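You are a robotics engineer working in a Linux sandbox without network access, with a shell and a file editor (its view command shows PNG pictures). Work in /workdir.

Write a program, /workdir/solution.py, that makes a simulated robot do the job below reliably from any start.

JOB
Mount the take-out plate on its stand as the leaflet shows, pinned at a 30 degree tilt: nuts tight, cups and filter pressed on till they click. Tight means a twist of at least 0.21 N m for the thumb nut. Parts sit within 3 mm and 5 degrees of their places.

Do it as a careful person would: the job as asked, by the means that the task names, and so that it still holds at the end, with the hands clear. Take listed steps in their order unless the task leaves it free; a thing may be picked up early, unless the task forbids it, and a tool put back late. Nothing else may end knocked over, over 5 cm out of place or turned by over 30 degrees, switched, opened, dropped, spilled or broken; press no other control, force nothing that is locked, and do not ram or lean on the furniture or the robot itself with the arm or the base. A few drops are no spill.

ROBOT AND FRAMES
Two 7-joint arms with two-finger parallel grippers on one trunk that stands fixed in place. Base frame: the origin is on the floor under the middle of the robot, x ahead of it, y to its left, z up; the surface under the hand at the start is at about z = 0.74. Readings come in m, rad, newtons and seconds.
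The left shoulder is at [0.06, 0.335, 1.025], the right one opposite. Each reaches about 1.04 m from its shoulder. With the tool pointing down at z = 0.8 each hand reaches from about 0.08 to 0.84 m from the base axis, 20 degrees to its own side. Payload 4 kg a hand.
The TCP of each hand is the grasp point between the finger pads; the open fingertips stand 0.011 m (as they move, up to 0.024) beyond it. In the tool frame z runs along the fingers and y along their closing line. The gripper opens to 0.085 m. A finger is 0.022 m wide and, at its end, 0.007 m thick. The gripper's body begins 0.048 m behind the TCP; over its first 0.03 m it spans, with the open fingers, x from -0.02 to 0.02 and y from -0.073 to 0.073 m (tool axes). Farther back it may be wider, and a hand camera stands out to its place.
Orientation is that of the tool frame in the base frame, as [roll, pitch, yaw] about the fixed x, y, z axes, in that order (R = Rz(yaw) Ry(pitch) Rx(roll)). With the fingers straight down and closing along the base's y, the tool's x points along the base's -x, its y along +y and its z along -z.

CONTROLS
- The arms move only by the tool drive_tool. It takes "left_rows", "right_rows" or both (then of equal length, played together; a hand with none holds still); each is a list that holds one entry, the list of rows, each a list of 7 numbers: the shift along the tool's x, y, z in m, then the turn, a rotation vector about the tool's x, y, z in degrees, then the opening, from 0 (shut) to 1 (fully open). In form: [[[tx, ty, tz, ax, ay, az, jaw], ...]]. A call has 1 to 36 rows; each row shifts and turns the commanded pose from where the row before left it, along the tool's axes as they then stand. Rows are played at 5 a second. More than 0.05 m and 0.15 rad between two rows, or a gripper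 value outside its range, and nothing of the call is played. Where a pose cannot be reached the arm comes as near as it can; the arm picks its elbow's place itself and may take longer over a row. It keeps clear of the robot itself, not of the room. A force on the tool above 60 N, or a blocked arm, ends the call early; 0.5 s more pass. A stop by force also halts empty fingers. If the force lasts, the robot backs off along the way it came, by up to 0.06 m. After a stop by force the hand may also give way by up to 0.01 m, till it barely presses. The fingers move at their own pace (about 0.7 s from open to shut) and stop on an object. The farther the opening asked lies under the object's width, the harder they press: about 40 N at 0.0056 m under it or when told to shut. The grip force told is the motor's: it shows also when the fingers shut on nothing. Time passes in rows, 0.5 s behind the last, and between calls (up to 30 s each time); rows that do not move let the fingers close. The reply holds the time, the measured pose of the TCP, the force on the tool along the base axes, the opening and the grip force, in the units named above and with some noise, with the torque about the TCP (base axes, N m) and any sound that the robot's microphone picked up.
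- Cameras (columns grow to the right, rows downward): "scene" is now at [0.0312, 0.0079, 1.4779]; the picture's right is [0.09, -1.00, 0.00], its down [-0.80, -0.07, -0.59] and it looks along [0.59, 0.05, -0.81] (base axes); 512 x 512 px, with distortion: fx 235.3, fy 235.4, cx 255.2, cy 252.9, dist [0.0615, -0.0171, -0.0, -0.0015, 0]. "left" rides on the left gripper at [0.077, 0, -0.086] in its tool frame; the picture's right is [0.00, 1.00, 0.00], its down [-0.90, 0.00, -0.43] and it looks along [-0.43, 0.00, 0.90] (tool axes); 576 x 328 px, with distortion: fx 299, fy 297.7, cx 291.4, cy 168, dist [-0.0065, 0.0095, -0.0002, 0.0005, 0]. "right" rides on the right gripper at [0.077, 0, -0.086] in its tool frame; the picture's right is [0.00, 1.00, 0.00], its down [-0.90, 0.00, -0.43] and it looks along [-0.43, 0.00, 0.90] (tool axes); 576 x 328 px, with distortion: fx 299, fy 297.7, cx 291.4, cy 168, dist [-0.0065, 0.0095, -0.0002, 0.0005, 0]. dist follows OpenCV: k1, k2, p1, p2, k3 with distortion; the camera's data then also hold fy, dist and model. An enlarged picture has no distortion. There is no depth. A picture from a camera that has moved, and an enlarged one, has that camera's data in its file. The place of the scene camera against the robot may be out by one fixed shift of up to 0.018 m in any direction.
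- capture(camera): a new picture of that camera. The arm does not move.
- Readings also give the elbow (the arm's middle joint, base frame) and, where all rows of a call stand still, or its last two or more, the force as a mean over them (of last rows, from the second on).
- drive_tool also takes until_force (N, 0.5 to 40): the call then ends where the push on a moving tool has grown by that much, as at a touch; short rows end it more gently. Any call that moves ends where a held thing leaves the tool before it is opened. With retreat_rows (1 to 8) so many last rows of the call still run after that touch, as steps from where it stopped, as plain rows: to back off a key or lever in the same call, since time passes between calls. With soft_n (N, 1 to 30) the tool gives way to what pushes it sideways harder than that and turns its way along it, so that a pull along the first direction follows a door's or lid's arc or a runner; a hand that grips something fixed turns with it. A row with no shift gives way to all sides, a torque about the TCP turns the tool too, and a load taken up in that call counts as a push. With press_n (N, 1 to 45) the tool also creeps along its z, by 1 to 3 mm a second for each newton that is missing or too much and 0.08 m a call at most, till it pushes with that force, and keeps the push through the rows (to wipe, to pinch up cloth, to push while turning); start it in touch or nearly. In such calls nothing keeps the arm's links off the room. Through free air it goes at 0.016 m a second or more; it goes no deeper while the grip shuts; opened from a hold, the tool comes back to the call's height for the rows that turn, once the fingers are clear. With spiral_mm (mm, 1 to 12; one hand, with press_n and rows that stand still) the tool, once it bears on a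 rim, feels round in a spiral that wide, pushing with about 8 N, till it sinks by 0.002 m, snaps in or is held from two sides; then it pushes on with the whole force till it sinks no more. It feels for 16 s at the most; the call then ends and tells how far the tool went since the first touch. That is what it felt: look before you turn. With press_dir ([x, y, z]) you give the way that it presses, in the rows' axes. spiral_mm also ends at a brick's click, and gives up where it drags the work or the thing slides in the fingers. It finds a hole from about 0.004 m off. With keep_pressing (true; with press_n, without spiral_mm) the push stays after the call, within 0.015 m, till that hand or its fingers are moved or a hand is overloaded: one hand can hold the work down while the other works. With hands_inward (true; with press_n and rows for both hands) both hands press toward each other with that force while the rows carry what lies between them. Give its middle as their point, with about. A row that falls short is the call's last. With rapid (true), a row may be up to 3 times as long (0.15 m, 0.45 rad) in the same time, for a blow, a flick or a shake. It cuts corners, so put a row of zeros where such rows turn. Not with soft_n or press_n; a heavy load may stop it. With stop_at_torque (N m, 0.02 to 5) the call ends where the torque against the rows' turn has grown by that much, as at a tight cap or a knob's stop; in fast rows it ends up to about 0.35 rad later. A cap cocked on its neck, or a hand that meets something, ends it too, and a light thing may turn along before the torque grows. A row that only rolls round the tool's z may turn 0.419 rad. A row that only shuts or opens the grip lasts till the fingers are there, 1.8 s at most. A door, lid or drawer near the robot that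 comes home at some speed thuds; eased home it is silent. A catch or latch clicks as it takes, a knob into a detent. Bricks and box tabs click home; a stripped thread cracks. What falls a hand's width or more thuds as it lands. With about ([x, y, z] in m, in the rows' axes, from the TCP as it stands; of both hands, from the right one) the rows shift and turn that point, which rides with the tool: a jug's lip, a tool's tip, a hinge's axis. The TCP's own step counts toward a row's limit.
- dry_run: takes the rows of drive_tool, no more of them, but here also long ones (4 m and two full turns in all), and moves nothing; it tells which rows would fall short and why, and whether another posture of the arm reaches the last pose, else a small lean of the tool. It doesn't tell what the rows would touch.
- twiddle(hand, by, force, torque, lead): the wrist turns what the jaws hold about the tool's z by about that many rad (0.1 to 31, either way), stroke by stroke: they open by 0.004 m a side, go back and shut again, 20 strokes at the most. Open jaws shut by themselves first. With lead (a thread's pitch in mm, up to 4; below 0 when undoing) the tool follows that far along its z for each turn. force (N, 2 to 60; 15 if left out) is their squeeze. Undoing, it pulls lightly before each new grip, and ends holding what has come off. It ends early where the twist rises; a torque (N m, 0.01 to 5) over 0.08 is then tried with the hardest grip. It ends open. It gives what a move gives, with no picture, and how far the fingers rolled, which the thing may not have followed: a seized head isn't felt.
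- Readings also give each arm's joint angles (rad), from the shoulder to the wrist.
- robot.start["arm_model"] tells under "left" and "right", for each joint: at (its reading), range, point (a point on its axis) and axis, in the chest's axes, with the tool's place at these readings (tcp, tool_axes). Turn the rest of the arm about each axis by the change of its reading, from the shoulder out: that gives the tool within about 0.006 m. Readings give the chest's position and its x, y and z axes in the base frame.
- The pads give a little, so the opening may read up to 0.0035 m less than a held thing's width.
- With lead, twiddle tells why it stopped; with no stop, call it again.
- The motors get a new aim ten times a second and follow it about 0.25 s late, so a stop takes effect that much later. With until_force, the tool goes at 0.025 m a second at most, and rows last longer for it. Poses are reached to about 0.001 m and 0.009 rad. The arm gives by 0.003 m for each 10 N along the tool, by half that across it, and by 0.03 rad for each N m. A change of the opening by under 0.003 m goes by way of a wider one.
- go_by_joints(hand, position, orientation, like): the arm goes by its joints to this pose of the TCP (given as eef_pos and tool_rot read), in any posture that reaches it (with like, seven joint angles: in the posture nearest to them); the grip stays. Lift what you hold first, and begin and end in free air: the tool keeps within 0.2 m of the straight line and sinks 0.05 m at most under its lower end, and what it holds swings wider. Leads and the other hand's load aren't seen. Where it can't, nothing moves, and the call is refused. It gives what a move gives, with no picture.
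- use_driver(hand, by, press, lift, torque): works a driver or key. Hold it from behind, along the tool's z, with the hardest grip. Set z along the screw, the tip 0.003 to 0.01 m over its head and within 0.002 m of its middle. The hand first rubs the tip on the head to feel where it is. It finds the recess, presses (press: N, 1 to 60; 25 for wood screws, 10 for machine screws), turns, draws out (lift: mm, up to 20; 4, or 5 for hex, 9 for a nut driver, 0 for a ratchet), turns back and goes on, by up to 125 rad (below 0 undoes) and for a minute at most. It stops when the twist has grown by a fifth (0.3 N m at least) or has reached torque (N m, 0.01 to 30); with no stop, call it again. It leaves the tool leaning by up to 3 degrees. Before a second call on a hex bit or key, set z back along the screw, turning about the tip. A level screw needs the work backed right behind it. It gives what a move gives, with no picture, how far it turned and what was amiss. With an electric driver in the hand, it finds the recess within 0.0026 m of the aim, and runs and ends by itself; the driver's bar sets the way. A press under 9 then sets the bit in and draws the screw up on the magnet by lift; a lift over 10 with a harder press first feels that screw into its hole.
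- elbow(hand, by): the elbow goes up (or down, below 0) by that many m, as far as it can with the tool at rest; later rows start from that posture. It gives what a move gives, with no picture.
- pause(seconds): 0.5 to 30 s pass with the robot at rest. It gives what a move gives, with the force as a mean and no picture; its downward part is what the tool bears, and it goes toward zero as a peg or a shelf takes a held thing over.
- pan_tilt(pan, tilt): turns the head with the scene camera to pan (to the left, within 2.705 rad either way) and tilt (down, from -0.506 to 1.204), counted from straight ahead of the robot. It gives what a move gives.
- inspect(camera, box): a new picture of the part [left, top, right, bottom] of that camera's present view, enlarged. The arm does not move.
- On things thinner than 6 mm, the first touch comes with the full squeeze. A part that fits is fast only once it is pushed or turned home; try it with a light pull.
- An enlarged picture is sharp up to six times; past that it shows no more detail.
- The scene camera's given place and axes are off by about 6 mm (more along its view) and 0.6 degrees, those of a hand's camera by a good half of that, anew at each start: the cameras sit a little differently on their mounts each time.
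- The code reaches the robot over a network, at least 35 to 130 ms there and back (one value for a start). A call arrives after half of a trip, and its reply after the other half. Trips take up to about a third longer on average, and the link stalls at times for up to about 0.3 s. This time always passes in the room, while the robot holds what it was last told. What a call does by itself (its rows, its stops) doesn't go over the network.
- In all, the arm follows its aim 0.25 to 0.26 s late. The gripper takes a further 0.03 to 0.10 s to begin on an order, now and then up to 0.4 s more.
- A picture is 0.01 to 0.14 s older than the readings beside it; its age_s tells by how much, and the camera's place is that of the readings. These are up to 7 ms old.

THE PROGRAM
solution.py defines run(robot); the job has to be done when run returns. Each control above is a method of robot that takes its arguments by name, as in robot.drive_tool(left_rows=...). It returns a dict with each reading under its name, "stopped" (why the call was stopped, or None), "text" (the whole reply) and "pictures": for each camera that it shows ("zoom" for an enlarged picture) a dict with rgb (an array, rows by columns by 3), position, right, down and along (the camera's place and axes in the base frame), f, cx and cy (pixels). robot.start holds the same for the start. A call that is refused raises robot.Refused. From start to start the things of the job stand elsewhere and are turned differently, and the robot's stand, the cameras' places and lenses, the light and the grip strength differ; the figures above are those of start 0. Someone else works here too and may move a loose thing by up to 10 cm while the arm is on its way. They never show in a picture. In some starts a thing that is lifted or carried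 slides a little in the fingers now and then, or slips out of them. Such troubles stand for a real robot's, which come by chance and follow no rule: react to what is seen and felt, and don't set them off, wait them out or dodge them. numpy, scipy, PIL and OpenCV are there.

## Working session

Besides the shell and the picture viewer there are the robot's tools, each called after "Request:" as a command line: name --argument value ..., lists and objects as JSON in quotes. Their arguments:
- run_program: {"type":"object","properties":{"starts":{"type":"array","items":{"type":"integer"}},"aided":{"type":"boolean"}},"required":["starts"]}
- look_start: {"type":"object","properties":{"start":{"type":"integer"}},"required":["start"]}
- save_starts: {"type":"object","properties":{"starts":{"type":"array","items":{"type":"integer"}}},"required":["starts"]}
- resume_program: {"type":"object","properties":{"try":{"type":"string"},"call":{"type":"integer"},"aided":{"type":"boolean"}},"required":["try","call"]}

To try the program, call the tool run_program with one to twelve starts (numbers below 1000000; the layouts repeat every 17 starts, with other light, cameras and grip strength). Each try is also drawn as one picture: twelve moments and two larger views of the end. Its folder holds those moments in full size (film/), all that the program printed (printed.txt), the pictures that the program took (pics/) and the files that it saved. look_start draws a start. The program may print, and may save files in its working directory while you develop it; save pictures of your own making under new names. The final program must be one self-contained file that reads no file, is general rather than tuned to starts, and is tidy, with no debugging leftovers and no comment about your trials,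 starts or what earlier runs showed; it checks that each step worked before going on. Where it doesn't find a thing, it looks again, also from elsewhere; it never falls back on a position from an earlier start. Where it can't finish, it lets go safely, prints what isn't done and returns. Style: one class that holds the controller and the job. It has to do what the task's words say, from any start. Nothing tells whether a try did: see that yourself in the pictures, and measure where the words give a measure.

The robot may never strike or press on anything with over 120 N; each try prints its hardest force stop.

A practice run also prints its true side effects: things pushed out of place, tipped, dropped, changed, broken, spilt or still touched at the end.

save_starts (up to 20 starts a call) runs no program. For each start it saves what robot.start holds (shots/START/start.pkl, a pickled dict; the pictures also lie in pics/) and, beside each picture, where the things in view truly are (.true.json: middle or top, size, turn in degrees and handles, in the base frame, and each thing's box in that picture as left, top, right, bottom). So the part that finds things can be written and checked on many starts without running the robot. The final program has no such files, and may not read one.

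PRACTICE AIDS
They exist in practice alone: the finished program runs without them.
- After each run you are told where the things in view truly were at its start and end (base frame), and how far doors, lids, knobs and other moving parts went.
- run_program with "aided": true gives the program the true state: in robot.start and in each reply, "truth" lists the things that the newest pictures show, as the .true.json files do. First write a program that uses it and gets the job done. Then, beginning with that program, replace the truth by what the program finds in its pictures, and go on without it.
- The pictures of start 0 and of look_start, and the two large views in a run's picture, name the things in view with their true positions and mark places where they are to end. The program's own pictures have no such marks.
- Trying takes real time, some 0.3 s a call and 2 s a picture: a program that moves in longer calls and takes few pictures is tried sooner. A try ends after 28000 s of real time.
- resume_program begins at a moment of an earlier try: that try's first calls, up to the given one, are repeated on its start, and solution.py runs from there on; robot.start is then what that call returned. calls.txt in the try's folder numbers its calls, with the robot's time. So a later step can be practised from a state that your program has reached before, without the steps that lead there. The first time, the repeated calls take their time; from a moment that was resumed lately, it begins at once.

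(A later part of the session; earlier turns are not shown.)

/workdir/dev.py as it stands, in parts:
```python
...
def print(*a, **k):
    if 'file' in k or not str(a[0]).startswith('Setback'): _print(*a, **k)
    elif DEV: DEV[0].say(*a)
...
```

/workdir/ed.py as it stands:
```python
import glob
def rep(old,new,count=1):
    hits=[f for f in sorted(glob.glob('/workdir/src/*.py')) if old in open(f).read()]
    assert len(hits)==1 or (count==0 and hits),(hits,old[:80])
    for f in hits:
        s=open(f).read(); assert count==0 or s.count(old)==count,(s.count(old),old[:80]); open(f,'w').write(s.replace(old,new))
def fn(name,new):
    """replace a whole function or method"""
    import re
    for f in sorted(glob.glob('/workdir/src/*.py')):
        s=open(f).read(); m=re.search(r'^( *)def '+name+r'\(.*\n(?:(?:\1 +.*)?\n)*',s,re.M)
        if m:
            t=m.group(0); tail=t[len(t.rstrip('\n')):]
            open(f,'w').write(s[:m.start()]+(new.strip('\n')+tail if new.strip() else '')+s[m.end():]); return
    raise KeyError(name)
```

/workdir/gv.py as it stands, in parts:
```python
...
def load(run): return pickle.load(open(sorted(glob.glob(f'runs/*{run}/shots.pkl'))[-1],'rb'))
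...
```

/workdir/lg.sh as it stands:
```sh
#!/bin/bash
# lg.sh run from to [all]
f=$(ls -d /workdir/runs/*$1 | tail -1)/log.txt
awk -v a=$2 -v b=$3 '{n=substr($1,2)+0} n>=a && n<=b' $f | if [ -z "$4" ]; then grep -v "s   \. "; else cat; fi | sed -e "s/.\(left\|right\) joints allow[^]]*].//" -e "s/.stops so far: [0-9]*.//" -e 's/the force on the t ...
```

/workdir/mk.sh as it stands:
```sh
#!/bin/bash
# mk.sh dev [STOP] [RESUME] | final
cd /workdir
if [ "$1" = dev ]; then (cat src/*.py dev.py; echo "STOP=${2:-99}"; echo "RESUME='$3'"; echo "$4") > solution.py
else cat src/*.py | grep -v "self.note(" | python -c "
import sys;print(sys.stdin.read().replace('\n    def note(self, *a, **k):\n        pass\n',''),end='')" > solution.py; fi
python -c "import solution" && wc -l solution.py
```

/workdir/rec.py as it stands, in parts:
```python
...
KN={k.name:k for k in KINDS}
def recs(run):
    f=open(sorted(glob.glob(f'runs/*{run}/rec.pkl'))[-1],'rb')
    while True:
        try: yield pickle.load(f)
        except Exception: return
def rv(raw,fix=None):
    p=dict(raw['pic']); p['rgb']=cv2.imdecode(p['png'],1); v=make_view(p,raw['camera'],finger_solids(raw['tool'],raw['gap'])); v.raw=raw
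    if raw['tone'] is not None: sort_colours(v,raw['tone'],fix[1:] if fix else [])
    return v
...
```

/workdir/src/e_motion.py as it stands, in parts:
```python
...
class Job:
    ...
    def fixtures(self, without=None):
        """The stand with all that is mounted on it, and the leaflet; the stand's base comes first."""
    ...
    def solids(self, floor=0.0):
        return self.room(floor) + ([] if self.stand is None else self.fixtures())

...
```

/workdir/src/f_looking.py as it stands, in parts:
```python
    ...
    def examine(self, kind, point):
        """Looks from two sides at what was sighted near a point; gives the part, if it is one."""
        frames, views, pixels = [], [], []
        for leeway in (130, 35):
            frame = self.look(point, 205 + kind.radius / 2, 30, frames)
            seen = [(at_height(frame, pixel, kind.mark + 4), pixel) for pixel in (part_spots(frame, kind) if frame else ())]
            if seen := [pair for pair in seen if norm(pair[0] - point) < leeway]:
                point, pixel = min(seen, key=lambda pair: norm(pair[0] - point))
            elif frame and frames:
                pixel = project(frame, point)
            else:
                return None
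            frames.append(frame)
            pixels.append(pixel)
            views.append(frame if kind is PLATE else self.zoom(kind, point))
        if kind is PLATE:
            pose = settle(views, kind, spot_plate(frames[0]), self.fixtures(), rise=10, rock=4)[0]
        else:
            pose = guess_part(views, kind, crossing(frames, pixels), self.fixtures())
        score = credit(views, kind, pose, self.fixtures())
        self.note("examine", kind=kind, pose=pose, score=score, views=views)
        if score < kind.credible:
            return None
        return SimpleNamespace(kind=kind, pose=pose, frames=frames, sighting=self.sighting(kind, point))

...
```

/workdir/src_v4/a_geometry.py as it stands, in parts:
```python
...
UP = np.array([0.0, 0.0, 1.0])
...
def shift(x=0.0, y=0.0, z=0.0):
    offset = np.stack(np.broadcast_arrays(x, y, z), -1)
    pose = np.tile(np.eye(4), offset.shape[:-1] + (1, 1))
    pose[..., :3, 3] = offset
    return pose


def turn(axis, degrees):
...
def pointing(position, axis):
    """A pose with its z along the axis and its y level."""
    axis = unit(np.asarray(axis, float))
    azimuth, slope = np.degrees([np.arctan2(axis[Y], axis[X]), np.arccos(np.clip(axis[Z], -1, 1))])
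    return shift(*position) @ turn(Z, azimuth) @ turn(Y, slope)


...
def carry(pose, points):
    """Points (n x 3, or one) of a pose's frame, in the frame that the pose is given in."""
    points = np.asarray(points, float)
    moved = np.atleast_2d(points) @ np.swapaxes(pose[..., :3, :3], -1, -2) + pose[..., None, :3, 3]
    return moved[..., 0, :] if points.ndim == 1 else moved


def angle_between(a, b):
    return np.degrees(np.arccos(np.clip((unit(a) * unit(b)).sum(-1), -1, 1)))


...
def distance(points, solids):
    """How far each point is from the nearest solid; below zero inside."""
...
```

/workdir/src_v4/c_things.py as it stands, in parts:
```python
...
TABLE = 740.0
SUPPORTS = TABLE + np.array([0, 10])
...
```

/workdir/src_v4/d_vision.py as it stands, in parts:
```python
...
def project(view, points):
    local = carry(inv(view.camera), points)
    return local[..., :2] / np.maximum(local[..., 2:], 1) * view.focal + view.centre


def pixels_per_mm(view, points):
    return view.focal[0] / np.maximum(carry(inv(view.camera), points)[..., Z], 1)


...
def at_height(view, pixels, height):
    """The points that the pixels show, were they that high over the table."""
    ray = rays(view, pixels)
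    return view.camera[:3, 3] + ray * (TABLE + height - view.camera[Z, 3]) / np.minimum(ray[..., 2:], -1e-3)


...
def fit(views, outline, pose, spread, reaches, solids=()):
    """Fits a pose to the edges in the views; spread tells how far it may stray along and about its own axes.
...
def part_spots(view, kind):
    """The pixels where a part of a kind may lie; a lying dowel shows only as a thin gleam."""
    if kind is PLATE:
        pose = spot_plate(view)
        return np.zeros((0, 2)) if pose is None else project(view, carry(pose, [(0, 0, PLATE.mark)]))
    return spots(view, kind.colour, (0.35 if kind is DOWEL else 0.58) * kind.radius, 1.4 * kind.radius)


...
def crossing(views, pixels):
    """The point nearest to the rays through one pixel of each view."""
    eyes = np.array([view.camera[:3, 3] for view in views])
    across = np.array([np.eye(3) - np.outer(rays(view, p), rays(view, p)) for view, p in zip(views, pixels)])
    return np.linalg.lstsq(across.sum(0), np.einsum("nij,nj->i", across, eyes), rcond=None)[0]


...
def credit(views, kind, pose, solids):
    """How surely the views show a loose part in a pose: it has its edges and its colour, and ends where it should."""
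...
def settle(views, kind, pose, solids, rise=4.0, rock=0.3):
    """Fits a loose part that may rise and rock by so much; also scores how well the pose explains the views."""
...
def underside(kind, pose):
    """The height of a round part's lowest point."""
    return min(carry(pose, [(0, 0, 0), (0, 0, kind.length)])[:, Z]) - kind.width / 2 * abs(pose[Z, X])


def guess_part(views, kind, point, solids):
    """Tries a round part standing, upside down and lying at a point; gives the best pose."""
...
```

Request:
run_program --starts '[31,27]' --aided true

```text
start 31: the program ran to its end; ended at 2345 s after 997 calls; force stops 0; side effects: none; picture: runs/026_start31/film.png
truly, at the start (base frame, m): take-out plate middle [0.231, 0.601, 0.763], turned -39.0 degrees; locating dowel middle [0.455, 0.363, 0.757], turned -155.0 degrees; locating dowel middle [0.781, 0.275, 0.757], turned 59.0 degrees; bellows cup middle [0.319, 0.831, 0.753], turned 124.0 degrees; bellows cup middle [0.339, 0.621, 0.753], turned 140.0 degrees; bellows cup middle [0.436, 0.828, 0.753], turned -27.0 degrees; bellows cup middle [0.572, 0.576, 0.753], turned -145.0 degrees; bellows cup middle [0.506, 0.653, 0.753], turned 51.0 degrees; thumb nut middle [0.798, 0.102, 0.748], turned 163.0 degrees; thumb nut middle [1.003, 0.203, 0.748], turned 21.0 degrees; vacuum filter middle [0.905, 0.093, 0.754], turned -69.0 degrees; tilt cradle middle [0.565, 0.426, 0.833], turned to -0.0 degrees (shut 0.0, open 60.0); cup board middle [0.378, 0.689, 0.749], turned -45.0 degrees; plate rest middle [0.231, 0.601, 0.746], turned -39.0 degrees
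truly, at the end (base frame, m): take-out plate middle [0.563, 0.421, 0.841], turned 135.0 degrees; locating dowel middle [0.616, 0.371, 0.837], turned -53.0 degrees; index pin middle [0.651, 0.271, 0.807], turned 53.0 degrees; bellows cup middle [0.507, 0.511, 0.871], turned -93.0 degrees; bellows cup middle [0.485, 0.489, 0.854], turned 126.0 degrees; bellows cup middle [0.63, 0.343, 0.853], turned 32.0 degrees; bellows cup middle [0.464, 0.468, 0.836], turned 153.0 degrees; bellows cup middle [0.652, 0.365, 0.871], turned 113.0 degrees; bellows cup middle [0.609, 0.322, 0.836], turned -157.0 degrees; thumb nut middle [0.532, 0.45, 0.846], turned 59.0 degrees; thumb nut middle [0.591, 0.39, 0.846], turned -94.0 degrees; vacuum filter middle [0.558, 0.416, 0.854], turned 62.0 degrees; plate rest middle [0.231, 0.602, 0.746], turned -39.0 degrees; cup board middle [0.378, 0.689, 0.749], turned -45.0 degrees
truly, parts that move: tilt cradle turns from 0 (shut) to 60 (open) degrees: -0 at the start, -0 to 30.2 on the way, 30 at the end
The plate is mounted.

start 27: the program ran to its end; ended at 1807 s after 707 calls; force stops 0; side effects: none; picture: runs/026_start27/film.png
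truly, at the start (base frame, m): take-out plate middle [0.501, 0.368, 0.763], turned -83.0 degrees; locating dowel middle [0.601, -0.417, 0.757], turned -148.0 degrees; locating dowel middle [0.712, -0.174, 0.757], turned -123.0 degrees; index pin middle [0.598, -0.237, 0.75], turned -141.0 degrees; bellows cup middle [0.622, 0.409, 0.763], turned -72.0 degrees; bellows cup middle [0.691, 0.482, 0.75], turned -146.0 degrees; bellows cup middle [0.634, 0.365, 0.763], turned 42.0 degrees; bellows cup middle [0.802, 0.276, 0.753], turned -58.0 degrees; bellows cup middle [0.718, 0.128, 0.753], turned -129.0 degrees; bellows cup middle [0.709, 0.045, 0.753], turned 131.0 degrees; thumb nut middle [0.535, -0.218, 0.748], turned 11.0 degrees; thumb nut middle [0.667, -0.214, 0.748], turned -151.0 degrees; vacuum filter middle [0.519, -0.345, 0.754], turned -1.0 degrees; tilt cradle middle [0.6, 0.002, 0.833], turned to -0.0 degrees (shut 0.0, open 60.0); plate rest middle [0.475, 0.343, 0.746], turned -81.0 degrees; dowel holder middle [0.66, -0.35, 0.752], turned -90.0 degrees
truly, at the end (base frame, m): take-out plate middle [0.596, 0.0, 0.841], turned -90.0 degrees; locating dowel middle [0.598, -0.073, 0.837], turned 142.0 degrees; index pin middle [0.552, -0.169, 0.807], turned 146.0 degrees; bellows cup middle [0.559, 0.104, 0.836], turned 166.0 degrees; bellows cup middle [0.588, -0.103, 0.853], turned -10.0 degrees; bellows cup middle [0.619, 0.103, 0.871], turned -21.0 degrees; bellows cup middle [0.619, -0.103, 0.871], turned -82.0 degrees; bellows cup middle [0.558, -0.103, 0.836], turned 96.0 degrees; bellows cup middle [0.589, 0.103, 0.854], turned 158.0 degrees; thumb nut middle [0.594, 0.042, 0.846], turned 72.0 degrees; thumb nut middle [0.594, -0.042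, 0.846], turned -105.0 degrees; vacuum filter middle [0.588, 0.0, 0.854], turned 33.0 degrees
truly, parts that move: tilt cradle turns from 0 (shut) to 60 (open) degrees: -0 at the start, -0 to 30.1 on the way, 30 at the end
The plate is mounted.
```

```bash
cd /workdir; ./an.sh 026 | uniq -f 3 | grep -v " again \| hold " | cut -c1-215; grep -h "seated plate" runs/026*/log.txt | cut -c1-200
```

```text
== 026_start27 The plate is mounted.
  #70 166s Setback: the index pin does not sit true.
  #132 289s Setback: the plate does not sit true.
  #167 548s Setback: the left thumb nut does not sit true.
  #196 773s Setback: the right thumb nut does not sit true.
  #224 824s Setback: the left dowel does not sit true.
  #309 1002s Setback: the right dowel does not sit true.
  #370 1136s Setback: the filter does not sit true.
  #451 1309s Setback: the front left cup does not sit true.
  #509 1418s Setback: the rear left cup does not sit true.
  #592 1597s Setback: the front right cup does not sit true.
  #650 1710s Setback: the rear right cup does not sit true.
  #707 1807s FINAL 30.0 pin 0.8/93 pla 0.5/30 nut 0.3/30 nut 0.3/30 dow 0.8/30 dow 0.8/30 fil 1.0/30 cup 0.5/30 cup 1.0/30 cup 0.6/30 cup 1.4/30 cup 0.9/30 cup 0.6/29
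  #707 1807s END real 1290 cpu 110 29.57
== 026_start31 The plate is mounted.
  #71 160s Setback: the index pin does not sit true.
  #142 301s Setback: the plate does not sit true.
  #191 554s Setback: the left thumb nut does not sit true.
  #206 575s Setback: the fingers did not close on the part.
  #255 840s Setback: the right thumb nut does not sit true.
  #282 887s Setback: the left dowel does not sit true.
  #343 1009s Setback: the right dowel does not sit true.
  #371 1074s ! drive_tool the dowel slipped out of the fingers S [-130.4 -24. 58.5]
  #372 1074s LOST [(array([-118. , 42.9, 7.]), 90)]
  #388 1114s Setback: the fingers did not close on the part.
  #459 1277s Setback: the fingers did not close on the part.
  #544 1470s ! drive_tool the dowel slipped out of the fingers S [192.6 518.7 86.1]
  #545 1470s LOST [(array([292.2, 546.4, 7.]), 90)]
  #623 1642s Setback: the filter does not sit true.
  #625 1650s ! drive_tool the filter slipped out of the fingers S [-123. -251.3 87.9]
  #626 1650s LOST [(array([-163.7, -221.5, 11.]), 90)]
  #721 1826s Setback: the front left cup does not sit true.
  #766 1918s ! drive_tool the cup slipped out of the fingers S [-90.1 182.3 137.1]
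  #767 1918s LOST [(array([-16.7, 193.3, 10.]), 90), (array([-20.7, 299.4, 13.]), 0), (array([119.8, 203.7, 13.]), 0)]
  #799 1977s Setback: the rear left cup does not sit true.
  #884 2137s Setback: the front right cup does not sit true.
  #942 2257s Setback: the rear right cup does not sit true.
  #997 2345s FINAL 30.0 pin 1.4/93 pla 0.7/30 nut 0.8/30 nut 0.3/30 dow 0.8/30 dow 0.9/30 fil 0.3/30 cup 0.7/30 cup 0.3/30 cup 0.4/30 cup 1.5/30 cup 0.8/29 cup 0.7/27
  #997 2345s END real 1670 cpu 173 30.06
#128 282s seated plate S [-2.5 -0.1 99. ] tilt 30.5 score 0.65 moved [-0.1 -0.3 -2.2 -1.  -0.5 -0.8] err [ 1.3  0.2 -2. ] truetilt 30 priorerr [0.3 0.2 0.1] (np.float64(0.86), np.float64(2.4))
#135 292s seated plate S [-2.6 -0.3 98.8] tilt 30.1 score 0.66 moved [-0.4 -0.5 -2.4 -1.  -0.1 -0.2] err [ 1.2 -0.1 -2.2] truetilt 30 priorerr [0.3 0.2 0.1] (np.float64(0.87), np.float64(2.5))
#137 292s seated plate S [-2.6  0.4 99. ] tilt 30.2 score 0.67 moved [-0.2  0.6 -2.2  1.1 -0.2 -0.9] err [ 0.6  0.7 -2. ] truetilt 30 priorerr [ 0.2 -0.2  0.1] (np.float64(0.88), np.float64(2.4))
#145 303s seated plate S [-3.   0.2 98.8] tilt 30.5 score 0.69 moved [-0.6  0.4 -2.2  1.1 -0.5 -0.1] err [ 0.4  1.4 -2.2] truetilt 30 priorerr [0.2 0.8 0.1] (np.float64(0.88), np.float64(2.4))
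```

```bash
cd /workdir; for r in "199 207" "382 389" "452 460"; do ./lg.sh 026_start31 $r all | cut -c1-190 | grep -v go_by; echo; done; ./lg.sh 026_start31 389 600 | grep "plan\|examine" | cut -c1-150
```

```text
#200 564s examine thumb nut S [151.3 -466.2 8.5] tilt 0.1 score 1.03 err [-0.3 -0.7 0.5] truetilt 0 
#200 564s plan left rest [-40. -310. 0.] up 1 [inf inf inf 17.7] lean 45 part in tool [-13.8 0. 25.6]
#201 568s . drive l [948.7 237.5 838.9] F [0.3 -0.1 0.6] gap 38.6 
#203 570s again thumb nut S [151.9 -466. 8.5] tilt 0.1 score 1.12 moved [-0.1 -0.6 0. -0. -0. 0.] err [-0. -0.1 0.5] truetilt 0 priorerr [-0.3 -0.7 0.5] 
#204 571s . drive l [964.6 213.5 797.8] F [0. -0.1 0.2] gap 38.6 
#205 574s . drive l [994.8 205.1 766.7] F [0.5 0.1 -0.6] gap 38.6 {'until_force': 6} 
#206 575s . drive l [995. 204.6 767.2] F [-0.5 0.4 -0.3] gap 0.0 
#206 575s Setback: the fingers did not close on the part.
#207 576s . drive l [995. 204.6 767.4] F [-0.1 -0.2 0.2] gap 5.8 

#382 1093s examine dowel S [-114.5 41.5 17.] tilt 89.9 score 0.49 err [3.5 1.6 10.] truetilt 90 
#382 1093s plan left final [inf inf inf 13.7 inf 17.] lean 45 part in tool [24.4 0. 40.9]
#383 1098s . drive l [473.4 358.2 878.] F [-0.6 -0.4 0.] gap 23.4 
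#385 1109s again dowel S [-114.5 38.3 17.] tilt 89.9 score 0.45 moved [-0. -0.2 3.2 -1.8 -0. 0.] err [5.7 -0.7 10.] truetilt 90 priorerr [3.5 1.6 10.] 
#386 1110s . drive l [494.2 324.5 798.3] F [0.2 0. 0.1] gap 23.4 
#387 1113s . drive l [476. 348.6 769.5] F [0. 0.4 -0.6] gap 23.4 {'until_force': 6} 
#388 1114s . drive l [475.9 348.4 769.6] F [-0.1 -0.1 -0.1] gap 0.0 
#388 1114s Setback: the fingers did not close on the part.
#389 1115s . drive l [475.9 348.4 769.6] F [0.4 0.3 0.4] gap 6.1 

#453 1263s examine dowel S [125.4 556. 7.] tilt 90.0 score 0.48 err [2.4 1.6 0.] truetilt 90 
#453 1263s plan left rest [200. 500. 0.] up 1 [inf inf inf inf inf 28.3] lean 60 part in tool [-16.5 0. 33.5]
#454 1268s . drive l [261.2 902.2 878.2] F [0.1 0.6 0.] gap 24.4 
#456 1272s again dowel S [128.4 555.3 7.] tilt 90.0 score 0.53 moved [0. -0.6 -3.1 -0.1 -0. -0.] err [5. 3.3 0.] truetilt 90 priorerr [2.4 1.6 0.] 
#457 1274s . drive l [239.8 886.3 798.6] F [0. 0.1 0.1] gap 24.4 
#458 1276s . drive l [253.5 896.6 768.] F [0.1 0.9 -0.4] gap 24.4 {'until_force': 6} 
#459 1277s . drive l [253.7 897.7 771.3] F [0. -0.5 4.1] gap 8.2 
#459 1277s Setback: the fingers did not close on the part.
#460 1279s . drive l [253.6 897.5 771.4] F [-0.3 0. 0.] gap 13.8 

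#397 1129s examine dowel S [-111. 45.6 17.] tilt 90.0 score 0.39 err [2. 3.9 10.] truetilt 90 
#403 1145s examine dowel S [-109.9 43.8 17.] tilt 0.1 score 0.28 err [4.1 3.4 10.] truetilt 90 
#410 1156s examine dowel S [-128.1 262.4 7.] tilt 90.0 score 0.03 
#416 1171s examine dowel S [-113.8 42.8 7.] tilt 90.0 score 0.42 err [2.1 -0.1 0.] truetilt 90 
#423 1189s examine dowel S [-127. 263.9 7.] tilt 90.1 score -0.08 err [-163.9 146.7 0.] truetilt 90 
#430 1204s examine dowel S [-115. 42.8 7.] tilt 90.0 score 0.45 err [1.2 -0.9 0.] truetilt 90 
#430 1204s plan left rest [140.9 551.7 7.] up 0 [inf inf inf inf 47. 36.8 45.3 43.4] lean 75 part in tool [-22.1 0. 27.2]
#453 1263s examine dowel S [125.4 556. 7.] tilt 90.0 score 0.48 err [2.4 1.6 0.] truetilt 90 
#453 1263s plan left rest [200. 500. 0.] up 1 [inf inf inf inf inf 28.3] lean 60 part in tool [-16.5 0. 33.5]
#468 1294s examine dowel S [131.6 556.3 27.] tilt 180.0 score 0.19 err [1.6 4.2 20.] truetilt 90 
#474 1306s examine dowel S [204.3 309.8 30.5] tilt 180.0 score -0.09 
#480 1319s examine dowel S [129.8 555.8 27.] tilt 179.8 score 0.15 err [0.7 2.6 20.] truetilt 90 
#486 1328s examine dowel S [132.8 552.2 -6.1] tilt 90.0 score 0.29 err [5.4 2.2 -13.1] truetilt 90 
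#492 1347s examine dowel S [35.7 654.4 27.] tilt 0.0 score 0.02 err [-135.6 5.6 20.] truetilt 90 
#498 1359s examine dowel S [127.2 553.5 7.] tilt 90.1 score 0.79 err [0.5 -0.8 0.] truetilt 90 
#498 1359s plan left rest [230.9 491.7 7.] up 0 [inf inf inf inf inf 35.9 inf 43.6] lean 90 part in tool [26. 0. 20.5]
#518 1411s examine dowel S [211.7 498.2 27.] tilt 180.0 score 0.34 err [-3.7 -0. 20.] truetilt 90 
#524 1423s examine dowel S [210.3 497.2 27.] tilt 180.0 score 0.37 err [-3.9 -1.7 20.] truetilt 90 
#530 1433s examine dowel S [212.8 496.2 7.] tilt 90.0 score 0.44 err [-1.5 -0.6 0.] truetilt 90 
#536 1448s examine dowel S [213. 496.4 7.] tilt 89.9 score 0.51 err [-1.5 -0.4 0.] truetilt 90 
#536 1448s plan left rest [170.9 551.7 7.] up 0 [inf inf inf inf inf 36. inf 44.2] lean 90 part in tool [-26. 0. 20.5]
#553 1488s examine dowel S [291.6 546.6 7.] tilt 90.0 score 0.66 err [-0.6 -0.3 0.] truetilt 90 
#553 1488s plan left rest [200. 500. 0.] up 1 [inf inf inf inf inf 26.2] lean 60 part in tool [-16.5 0. 33.5]
#574 1543s examine dowel S [199.1 500.4 17.] tilt 0.1 score 0.78 err [-0.1 -0.4 0.] truetilt 0 
#574 1543s plan left final [inf 4.9] lean 0 part in tool [0. 0. 48.5]
```

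```bash
cd /workdir; cat rec.py | head -40; python rec.py 026_start31 examine,again dowel 380 560; sed -n '/^def colour_share/,/^def fit_part/p;/^def guess_part/,$p' src/d_vision.py
```

```text
from lab import *
KN={k.name:k for k in KINDS}
def recs(run):
    f=open(sorted(glob.glob(f'runs/*{run}/rec.pkl'))[-1],'rb')
    while True:
        try: yield pickle.load(f)
        except Exception: return
def rv(raw,fix=None):
    p=dict(raw['pic']); p['rgb']=cv2.imdecode(p['png'],1); v=make_view(p,raw['camera'],finger_solids(raw['tool'],raw['gap'])); v.raw=raw
    if raw['tone'] is not None: sort_colours(v,raw['tone'],fix[1:] if fix else [])
    return v
if __name__=='__main__':
    # rec.py run tag kind [n from] [n to]
    ims=[]; a=sys.argv; lo=int(a[4]) if len(a)>4 else 0; hi=int(a[5]) if len(a)>5 else 1e9
    for run in a[1].split(','):
      for r in recs(run):
        if r['tag'] in a[2].split(',') and (a[3]=='all' or r['kind'].split()[-1] in a[3].split(',')) and lo<=r['views'][-1]['n']<=hi:
            for raw in r['views']:
                k=KN[r['kind']]; im=draw(rv(raw),k,r['pose'],140 if k is PLATE else 32,200); cv2.putText(im,f"{raw['n']} {r['tag']} {r['score']:.2f}",(3,12),0,0.4,(0,255,0),1); ims.append(im)
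    mont(ims[:24],'v/a.png',6)
def colour_share(view, colour, zone):
    return np.sum(view.colours[colour] & zone) / (np.sum(view.free & zone) + 5)


def colour_fit(view, kind, pose):
    """How much more of the part's colour lies just inside its outline than just outside."""
    beyond = beyond_outline(view, kind, pose, 5)
    return colour_share(view, kind.colour, abs(beyond + 0.8) < 0.8) - colour_share(view, kind.colour, abs(beyond - 0.8) < 0.8)


def credit(views, kind, pose, solids):
    """How surely the views show a loose part in a pose: it has its edges and its colour, and ends where it should."""
    score = fit_part(views, kind, pose, [0.1] * 6, [1], solids)[1]
    for view in views:
        beyond = beyond_outline(view, kind, pose)
        score += 0.5 * colour_share(view, kind.colour, beyond < -0.5) / len(views)
        score -= (0.5 if kind is PLATE else 1.5) * colour_share(view, kind.colour, abs(beyond - 2.5) < 1.5) / len(views)
    return score


def fit_part(views, kind, pose, spread, reaches, solids=()):
def guess_part(views, kind, point, solids):
    """Tries a round part standing, upside down and lying at a point; gives the best pose."""
    found = []
    for axis in [UP, -UP] + list(turn(Z, np.arange(0, 360, 20))[:, :3, X]):
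        mark = kind.mark if axis[Z] > 0 else min(kind.mark, np.mean(kind.grip))
        found.append(settle(views, kind, pointing(point - mark * axis, axis), solids))
    pose, score = max(found, key=lambda pair: pair[1] + 0.02 * pair[0][Z, Z] - max(0, TABLE - 2 - underside(kind, pair[0])) / 30)
    propped = settle(views, kind, pose, solids, rock=15)
    if propped[1] > score + 0.15:
        return propped[0]
    on_base = distance(np.r_[point[:2], TABLE + 1], solids[:1]) < 0
    sink = min(underside(kind, pose) - (np.array([TABLE + 12]) if on_base else SUPPORTS), key=abs)
    return shift(z=-sink * (abs(sink) < 3.5)) @ pose
```

View /workdir/v/a.png

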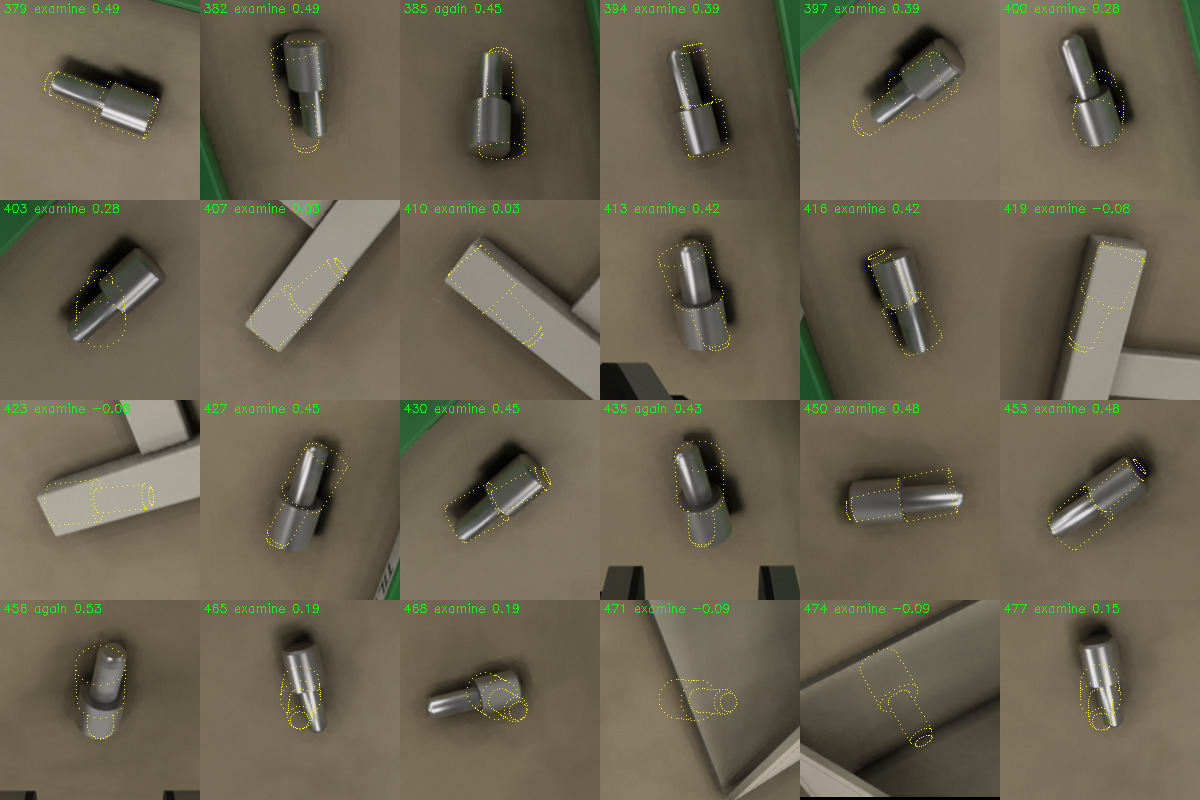

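```bash
cd /workdir; sed -n '/^def at_height/,/^def sample/p;/^def spots/,/^def patch_length/p;/^def part_spots/,/^def spot_tilt/p;/^def crossing/,/^def crowding/p' src/d_vision.py; cat > t_gather.py <<'EOF'
from rec import *
import os
out=[]
for d in sorted(glob.glob('runs/01[5678]_*')+glob.glob('runs/02[56]_*')):
    if not os.path.exists(d+'/rec.pkl'): continue
    for r in recs(d[5:]):
        if r['tag']=='examine' and r['kind']!='plate':
            k=KN[r['kind']]; t=r.get('true'); c=carry(r['pose'],(0,0,k.length/2))
            r['real']=bool(t and norm(np.array(t['centre'])*1e3-c)<30); r['run']=d[5:]; out.append(r)
pickle.dump(out,open('ex.pkl','wb'))
from collections import Counter
print(Counter((r['kind'],r['real'] and 90*round(r['true']['tilt']/90)+1) for r in out))
EOF
python t_gather.py
```

```text
def at_height(view, pixels, height):
    """The points that the pixels show, were they that high over the table."""
    ray = rays(view, pixels)
    return view.camera[:3, 3] + ray * (TABLE + height - view.camera[Z, 3]) / np.minimum(ray[..., 2:], -1e-3)


def sample(image, pixels):
def spots(view, colour, least, most):
    """The pixels at the middles of patches of a colour whose half width, in mm, is within the bounds."""
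    mask = np.uint8(view.colours[colour])
    cv2.drawContours(mask, cv2.findContours(mask, cv2.RETR_EXTERNAL, cv2.CHAIN_APPROX_SIMPLE)[0], -1, 1, cv2.FILLED)
    depth = cv2.distanceTransform(mask, cv2.DIST_L2, 5)
    inside = np.argwhere(mask)[:, ::-1]
    peaks = np.argwhere((depth > 2) & (depth == cv2.dilate(depth, np.ones((7, 7)))))
    found = []
    for row, column in sorted(peaks, key=lambda peak: -depth[tuple(peak)]):
        middle = np.array([column, row], float)
        scale = pixels_per_mm(view, at_height(view, middle, 20))
        if least < depth[row, column] / scale < most and all(norm(middle - other) > 1.2 * most * scale for other in found):
            for _ in range(3):
                middle = inside[norm(inside - middle, axis=1) < 1.15 * most * scale].mean(0)
            away = norm(inside - middle, axis=1) / (most * scale)
            if np.sum((away > 1.3) & (away < 1.64)) < 0.35 * np.pi * (most * scale) ** 2:
                found.append(middle)
    return np.reshape(found, (-1, 2))


def patch_length(view, colour, pixel):
def part_spots(view, kind):
    """The pixels where a part of a kind may lie; a lying dowel shows only as a thin gleam."""
    if kind is PLATE:
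        pose = spot_plate(view)
        return np.zeros((0, 2)) if pose is None else project(view, carry(pose, [(0, 0, PLATE.mark)]))
    return spots(view, kind.colour, (0.35 if kind is DOWEL else 0.58) * kind.radius, 1.4 * kind.radius)


def spot_tilt(views, stand):
def crossing(views, pixels):
    """The point nearest to the rays through one pixel of each view."""
    eyes = np.array([view.camera[:3, 3] for view in views])
    across = np.array([np.eye(3) - np.outer(rays(view, p), rays(view, p)) for view, p in zip(views, pixels)])
    return np.linalg.lstsq(across.sum(0), np.einsum("nij,nj->i", across, eyes), rcond=None)[0]


def crowding(views, points):
Counter({('cup', 1): 170, ('dowel', False): 129, ('thumb nut', 1): 83, ('dowel', 1): 70, ('cup', 91): 59, ('cup', False): 45, ('dowel', 91): 43, ('index pin', 91): 33, ('filter', 1): 31, ('thumb nut', 181): 5, ('thumb nut', 91): 5, ('cup', 181): 2, ('filter', 91): 2})
```

```bash
cd /workdir; cat > t_guess.py <<'EOF'
from rec import *
from multiprocessing import Pool
cv2.setNumThreads(1)
R=pickle.load(open('ex.pkl','rb'))
R=[r for r in R if eval(sys.argv[1])]
old=guess_part
def new(views, kind, points, solids):
    found = []
    for point, share in itertools.product(points, (0.75, 0.5, 0.25)):
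        for axis in [UP, -UP] + list(turn(Z, np.arange(0, 360, 20))[:, :3, X]):
            mark = kind.mark if axis[Z] > 0 and share>0.7 else share * kind.length
            found.append(settle(views, kind, pointing(point - mark * axis, axis), solids))
    pose, score = max(found, key=lambda pair: pair[1] + 0.02 * pair[0][Z, Z] - max(0, TABLE - 2 - underside(kind, pair[0])) / 30)
    S=np.array([p[1] for p in found]).reshape(-1,20).max(1)
    propped = settle(views, kind, pose, solids, rock=15)
    if propped[1] > score + 0.15:
        return propped[0],S
    on_base = distance(np.r_[point[:2], TABLE + 1], solids[:1]) < 0
    sink = min(underside(kind, pose) - (np.array([TABLE + 12]) if on_base else SUPPORTS), key=abs)
    return shift(z=-sink * (abs(sink) < 3.5)) @ pose,S
def one(r):
    k=KN[r['kind']]; V=[rv(x,r['fixtures']) for x in r['views']]; px=[]
    for v in V:
        c=project(v,carry(r['pose'],(0,0,k.length/2))); s=part_spots(v,k); mid=np.array(v.rgb.shape[1::-1])/2
        px.append(mid if norm(mid-c)<25*pixels_per_mm(v,r['pose'][:3,3]) else min(s,key=lambda p:norm(p-c),default=c))
    P=crossing(V,px); Q=np.mean([at_height(v,p,k.width/2) for v,p in zip(V,px)],0); t0=time.time()
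    b,S=new(V,k,[P,Q],r['fixtures']); o=[]
    for pose in (r['pose'],b):
        e=norm(carry(pose,(0,0,k.length/2))-np.array(r['true']['centre'])*1e3) if r['real'] else -1
        o+=[credit(V,k,pose,r['fixtures']),e,angle_between(pose[:3,2],UP)]
    return r['run'],r['views'][-1]['n'],r['kind'],r['real'] and r['true']['tilt'],np.array(o),S,round(time.time()-t0)
with Pool(2) as p:
    for x in p.imap(one,R):
        o=x[4]
        if eval(sys.argv[2]): print(*x,flush=True)
print(len(R))
EOF
export OMP_NUM_THREADS=1 OPENBLAS_NUM_THREADS=1; time python t_guess.py "r['kind']=='dowel' and r['real'] and r['true']['tilt']>45" True
```

```text
016_start11 228 dowel 90 [ 0.7   0.24 90.02  0.7   0.25 90.02] [0.79 0.36 0.33 0.79 0.46 0.36] 8
016_start11 248 dowel 90 [ 0.77  0.46 90.01  0.77  0.47 90.03] [0.64 0.39 0.39 0.65 0.39 0.46] 7
016_start11 267 dowel 90 [ 0.73  0.81 89.97  0.73  0.82 89.96] [0.86 0.35 0.3  0.85 0.27 0.3 ] 7
017_start10 339 dowel 90 [ 0.77  0.56 90.01  0.77  0.54 90.03] [0.6  0.42 0.25 0.61 0.43 0.25] 7
017_start10 359 dowel 90 [ 0.82  0.44 90.04  0.81  0.39 90.05] [0.73 0.35 0.37 0.73 0.39 0.32] 7
017_start6 1057 dowel 90 [ 0.62  0.66 90.12  0.62  0.67 90.11] [0.66 0.32 0.28 0.68 0.36 0.31] 7
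017_start6 1081 dowel 90 [ 0.74  0.49 90.07  0.74  0.48 90.08] [0.62 0.38 0.34 0.62 0.5  0.28] 7
018_start25 310 dowel 90 [ 0.93  0.51 90.01  0.93  0.51 90.01] [0.84 0.49 0.43 0.84 0.49 0.46] 7
018_start25 330 dowel 90 [  0.39  20.17 179.88   0.87   0.21  90.09] [0.45 0.43 0.49 0.52 0.62 0.46] 7
018_start25 359 dowel 90 [  0.05  20.01 179.97   0.79   0.22  90.05] [0.27 0.46 0.34 0.37 0.71 0.26] 7
018_start25 365 dowel 90 [ 0.64  5.43 73.65  0.82  0.26 90.1 ] [0.33 0.54 0.34 0.36 0.65 0.29] 7
018_start25 387 dowel 90 [ 0.07 27.2   0.05  0.21 39.55  0.07] [0.16 0.23 0.19 0.06 0.08 0.09] 7
018_start25 393 dowel 90 [ 0.44  2.09 89.93  0.84  0.33 89.98] [0.37 0.88 0.8  0.35 0.88 0.79] 7
018_start25 399 dowel 90 [ 0.44  2.23 89.95  0.88  0.1  90.08] [0.38 0.84 0.47 0.39 0.84 0.45] 7
018_start25 405 dowel 90 [ 0.64  1.89 89.95  0.88  0.28 90.05] [0.72 0.8  0.26 0.91 0.9  0.37] 7
018_start30 208 dowel 90 [ 0.6   2.72 89.95  0.89  0.41 90.04] [0.34 0.51 0.79 0.39 0.43 0.81] 7
018_start30 223 dowel 90 [ 0.54  2.4  90.02  0.82  0.29 90.08] [0.39 0.47 0.63 0.32 0.4  0.66] 7
018_start30 239 dowel 90 [ 0.44  2.21 89.97  0.9   0.32 90.04] [0.31 0.41 0.68 0.31 0.36 0.68] 7
018_start30 247 dowel 90 [ 0.89  0.88 90.47  0.79  0.43 90.03] [0.43 0.51 0.29 0.4  0.74 0.26] 7
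018_start30 267 dowel 90 [ 0.82  0.82 89.99  0.82  0.81 89.98] [0.75 0.33 0.33 0.75 0.35 0.33] 8
018_start51 270 dowel 90 [ 0.5   2.05 89.93  0.76  0.44 90.  ] [0.34 0.73 0.74 0.35 0.71 0.74] 8
018_start51 285 dowel 90 [ 0.6   4.5  89.96  0.8   0.28 90.09] [0.45 0.65 0.38 0.42 0.6  0.4 ] 8
018_start51 305 dowel 90 [  0.22  10.75 179.95   0.85   0.27  90.13] [0.31 0.69 0.61 0.3  0.68 0.45] 8
018_start51 323 dowel 90 [  0.26   6.23 179.93   0.88   0.64  90.07] [0.4  0.54 0.48 0.51 0.67 0.41] 8
018_start51 329 dowel 90 [ 0.78  1.75 89.02  0.05 11.12  0.03] [0.24 0.27 0.19 0.26 0.28 0.28] 8
018_start51 349 dowel 90 [ 0.78  0.6  90.03  0.78  0.61 90.03] [0.86 0.35 0.39 0.86 0.42 0.37] 8
026_start31 357 dowel 90 [ 0.43  8.35  0.08  0.8   0.47 90.07] [0.51 0.44 0.47 0.42 0.61 0.43] 8
026_start31 363 dowel 90 [ 0.53 10.6  89.97  0.82  0.76 89.99] [0.4  0.35 0.29 0.66 0.6  0.37] 8
026_start31 382 dowel 90 [ 0.49 10.74 89.88  0.86  0.69 90.03] [0.34 0.6  0.43 0.37 0.69 0.38] 7
026_start31 397 dowel 90 [ 0.39 10.91 89.99  0.87  0.06 89.93] [0.34 0.33 0.29 0.44 0.8  0.32] 7
026_start31 403 dowel 90 [ 0.28 11.34  0.07  0.73  0.46 89.97] [0.39 0.29 0.3  0.42 0.62 0.27] 7
026_start31 416 dowel 90 [ 0.42  2.08 90.01  0.82  0.85 89.91] [0.31 0.66 0.52 0.32 0.67 0.64] 8
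026_start31 430 dowel 90 [ 0.45  1.55 90.    0.86  0.5  89.96] [0.36 0.87 0.75 0.37 0.79 0.75] 8
026_start31 453 dowel 90 [ 0.48  2.9  89.95  0.82  1.23 90.08] [0.35 0.74 0.51 0.34 0.74 0.6 ] 8
026_start31 468 dowel 90 [  0.19  20.5  179.98   0.89   0.3   90.16] [0.36 0.42 0.42 0.7  0.74 0.38] 8
026_start31 480 dowel 90 [  0.15  20.19 179.83   0.75   0.37  90.17] [0.3  0.42 0.39 0.7  0.7  0.41] 8
026_start31 486 dowel 90 [ 0.29 14.3  89.99  0.8   0.45 90.13] [0.36 0.58 0.39 0.3  0.69 0.4 ] 8
026_start31 498 dowel 90 [ 0.79  0.98 90.07  0.84  0.43 90.11] [0.71 0.35 0.29 0.72 0.32 0.32] 8
026_start31 518 dowel 90 [  0.34  20.34 179.97   0.92   0.42  90.07] [0.51 0.39 0.56 0.6  0.77 0.42] 8
026_start31 524 dowel 90 [  0.37  20.46 179.99   0.93   0.49  90.1 ] [0.41 0.36 0.5  0.49 0.74 0.42] 8
026_start31 530 dowel 90 [ 0.44  1.61 89.99  0.86  0.29 89.97] [0.29 0.55 0.83 0.33 0.53 0.84] 8
026_start31 536 dowel 90 [ 0.51  1.56 89.9   0.9   0.38 90.07] [0.46 0.55 0.75 0.45 0.56 0.75] 8
026_start31 553 dowel 90 [ 0.66  0.64 90.    0.74  1.   89.89] [0.63 0.67 0.3  0.65 0.66 0.27] 8
43
real	2m44.229s
user	5m18.397s
sys	0m0.341s
```

```bash
cd /workdir; python - <<'EOF'
from ed import *
fn('guess_part','''def guess_part(views, kind, points, solids):
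    """Tries a round part standing, upside down and lying, with some spot of it at one of the points; gives the best pose."""
    found = []
    for share, point in itertools.product((kind.mark / kind.length, 0.5, 0.75, 0.25), points):
        for axis in [UP, -UP, *turn(Z, np.arange(0, 360, 20))[:, :3, X]]:
            found.append(settle(views, kind, pointing(point - share * kind.length * axis, axis), solids))
        pose, score = max(found, key=lambda fit: fit[1] + 0.02 * fit[0][Z, Z] - max(0, TABLE - 2 - underside(kind, fit[0])) / 30)
        if score > 0.75:
            break
    propped = settle(views, kind, pose, solids, rock=15)
    if propped[1] > score + 0.15:
        return propped[0]
    on_base = distance(np.r_[carry(pose, kind.mark * UP)[:2], TABLE + 1], solids[:1]) < 0
    sink = min(underside(kind, pose) - (np.array([TABLE + 12]) if on_base else SUPPORTS), key=abs)
    return shift(z=-sink * (abs(sink) < 3.5)) @ pose
'''.replace('lambda fit: fit[1] + 0.02 * fit[0][Z, Z]','lambda p: p[1] + 0.02 * p[0][Z, Z]').replace('underside(kind, fit[0])','underside(kind, p[0])'))
rep('''            pose = guess_part(views, kind, crossing(frames, pixels), self.fixtures())
''','''            low = np.mean([at_height(frame, pixel, kind.width / 2) for frame, pixel in zip(frames, pixels)], axis=0)
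            pose = guess_part(views, kind, (crossing(frames, pixels), low), self.fixtures())
''')
s=open('t_guess.py').read(); s=s.replace("b,S=new(V,k,[P,Q],r['fixtures'])","b,S=guess_part(V,k,[P,Q],r['fixtures']),0"); open('t_guess.py','w').write(s)
EOF
export OMP_NUM_THREADS=1 OPENBLAS_NUM_THREADS=1; time python t_guess.py "r['real']" "o[4]>2 or o[3]<0.62 or abs(o[5]-x[3])>5"
```

```text
016_start1 286 cup 0 [1.06 3.08 0.01 1.06 3.08 0.01] 0 2
016_start1 357 cup 0 [0.62 0.56 0.04 0.62 0.56 0.04] 0 2
017_start10 195 thumb nut 172 [  0.98   6.61   0.07   1.01   1.7  179.93] 0 1
017_start12 164 dowel 0 [0.64 0.84 0.03 0.52 0.21 0.01] 0 5
017_start12 201 dowel 0 [0.55 0.67 0.13 0.53 0.9  0.1 ] 0 6
017_start3 42 index pin 90 [ 0.87  3.38 87.84  0.86  3.41 87.88] 0 1
017_start3 130 thumb nut 0 [1.1  4.94 0.06 1.1  4.37 0.07] 0 1
017_start3 159 dowel 0 [0.52 0.53 0.07 0.52 0.53 0.08] 0 1
017_start3 182 dowel 0 [0.61 0.53 0.03 0.61 0.53 0.04] 0 1
017_start3 204 filter 0 [1.14 4.09 0.06 1.14 4.11 0.06] 0 1
017_start3 227 cup 0 [1.08 4.13 0.01 1.08 4.14 0.01] 0 2
017_start4 97 thumb nut 0 [0.89 5.28 0.01 0.94 4.68 0.05] 0 1
017_start4 117 thumb nut 0 [1.04 6.42 0.02 1.05 5.83 0.02] 0 1
017_start4 147 thumb nut 0 [1.07 6.62 0.07 1.08 6.04 0.07] 0 1
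017_start4 176 dowel 0 [0.86 5.44 0.11 0.87 5.5  0.11] 0 1
017_start4 199 dowel 0 [0.82 4.98 0.03 0.82 4.97 0.04] 0 1
017_start4 221 filter 0 [1.22 5.61 0.05 1.22 5.61 0.05] 0 1
017_start4 231 filter 0 [1.27 4.9  0.02 1.27 4.91 0.02] 0 1
017_start4 253 cup 0 [1.09 5.6  0.03 1.09 5.6  0.03] 0 2
018_start25 387 dowel 90 [ 0.07 27.2   0.05  0.21 39.55  0.07] 0 11
018_start51 329 dowel 90 [ 0.78  1.75 89.02  0.05 11.12  0.03] 0 10
503
real	9m23.705s
user	18m35.017s
sys	0m0.684s
```

```bash
cd /workdir; export OMP_NUM_THREADS=1 OPENBLAS_NUM_THREADS=1; time python t_guess.py "not r['real'] and r['score']>-0.02" "o[3]>0.33"
```

```text
76
real	6m7.027s
user	11m58.374s
sys	0m0.377s
```

```bash
cd /workdir; ./mk.sh dev
```

```text
1747 solution.py
```

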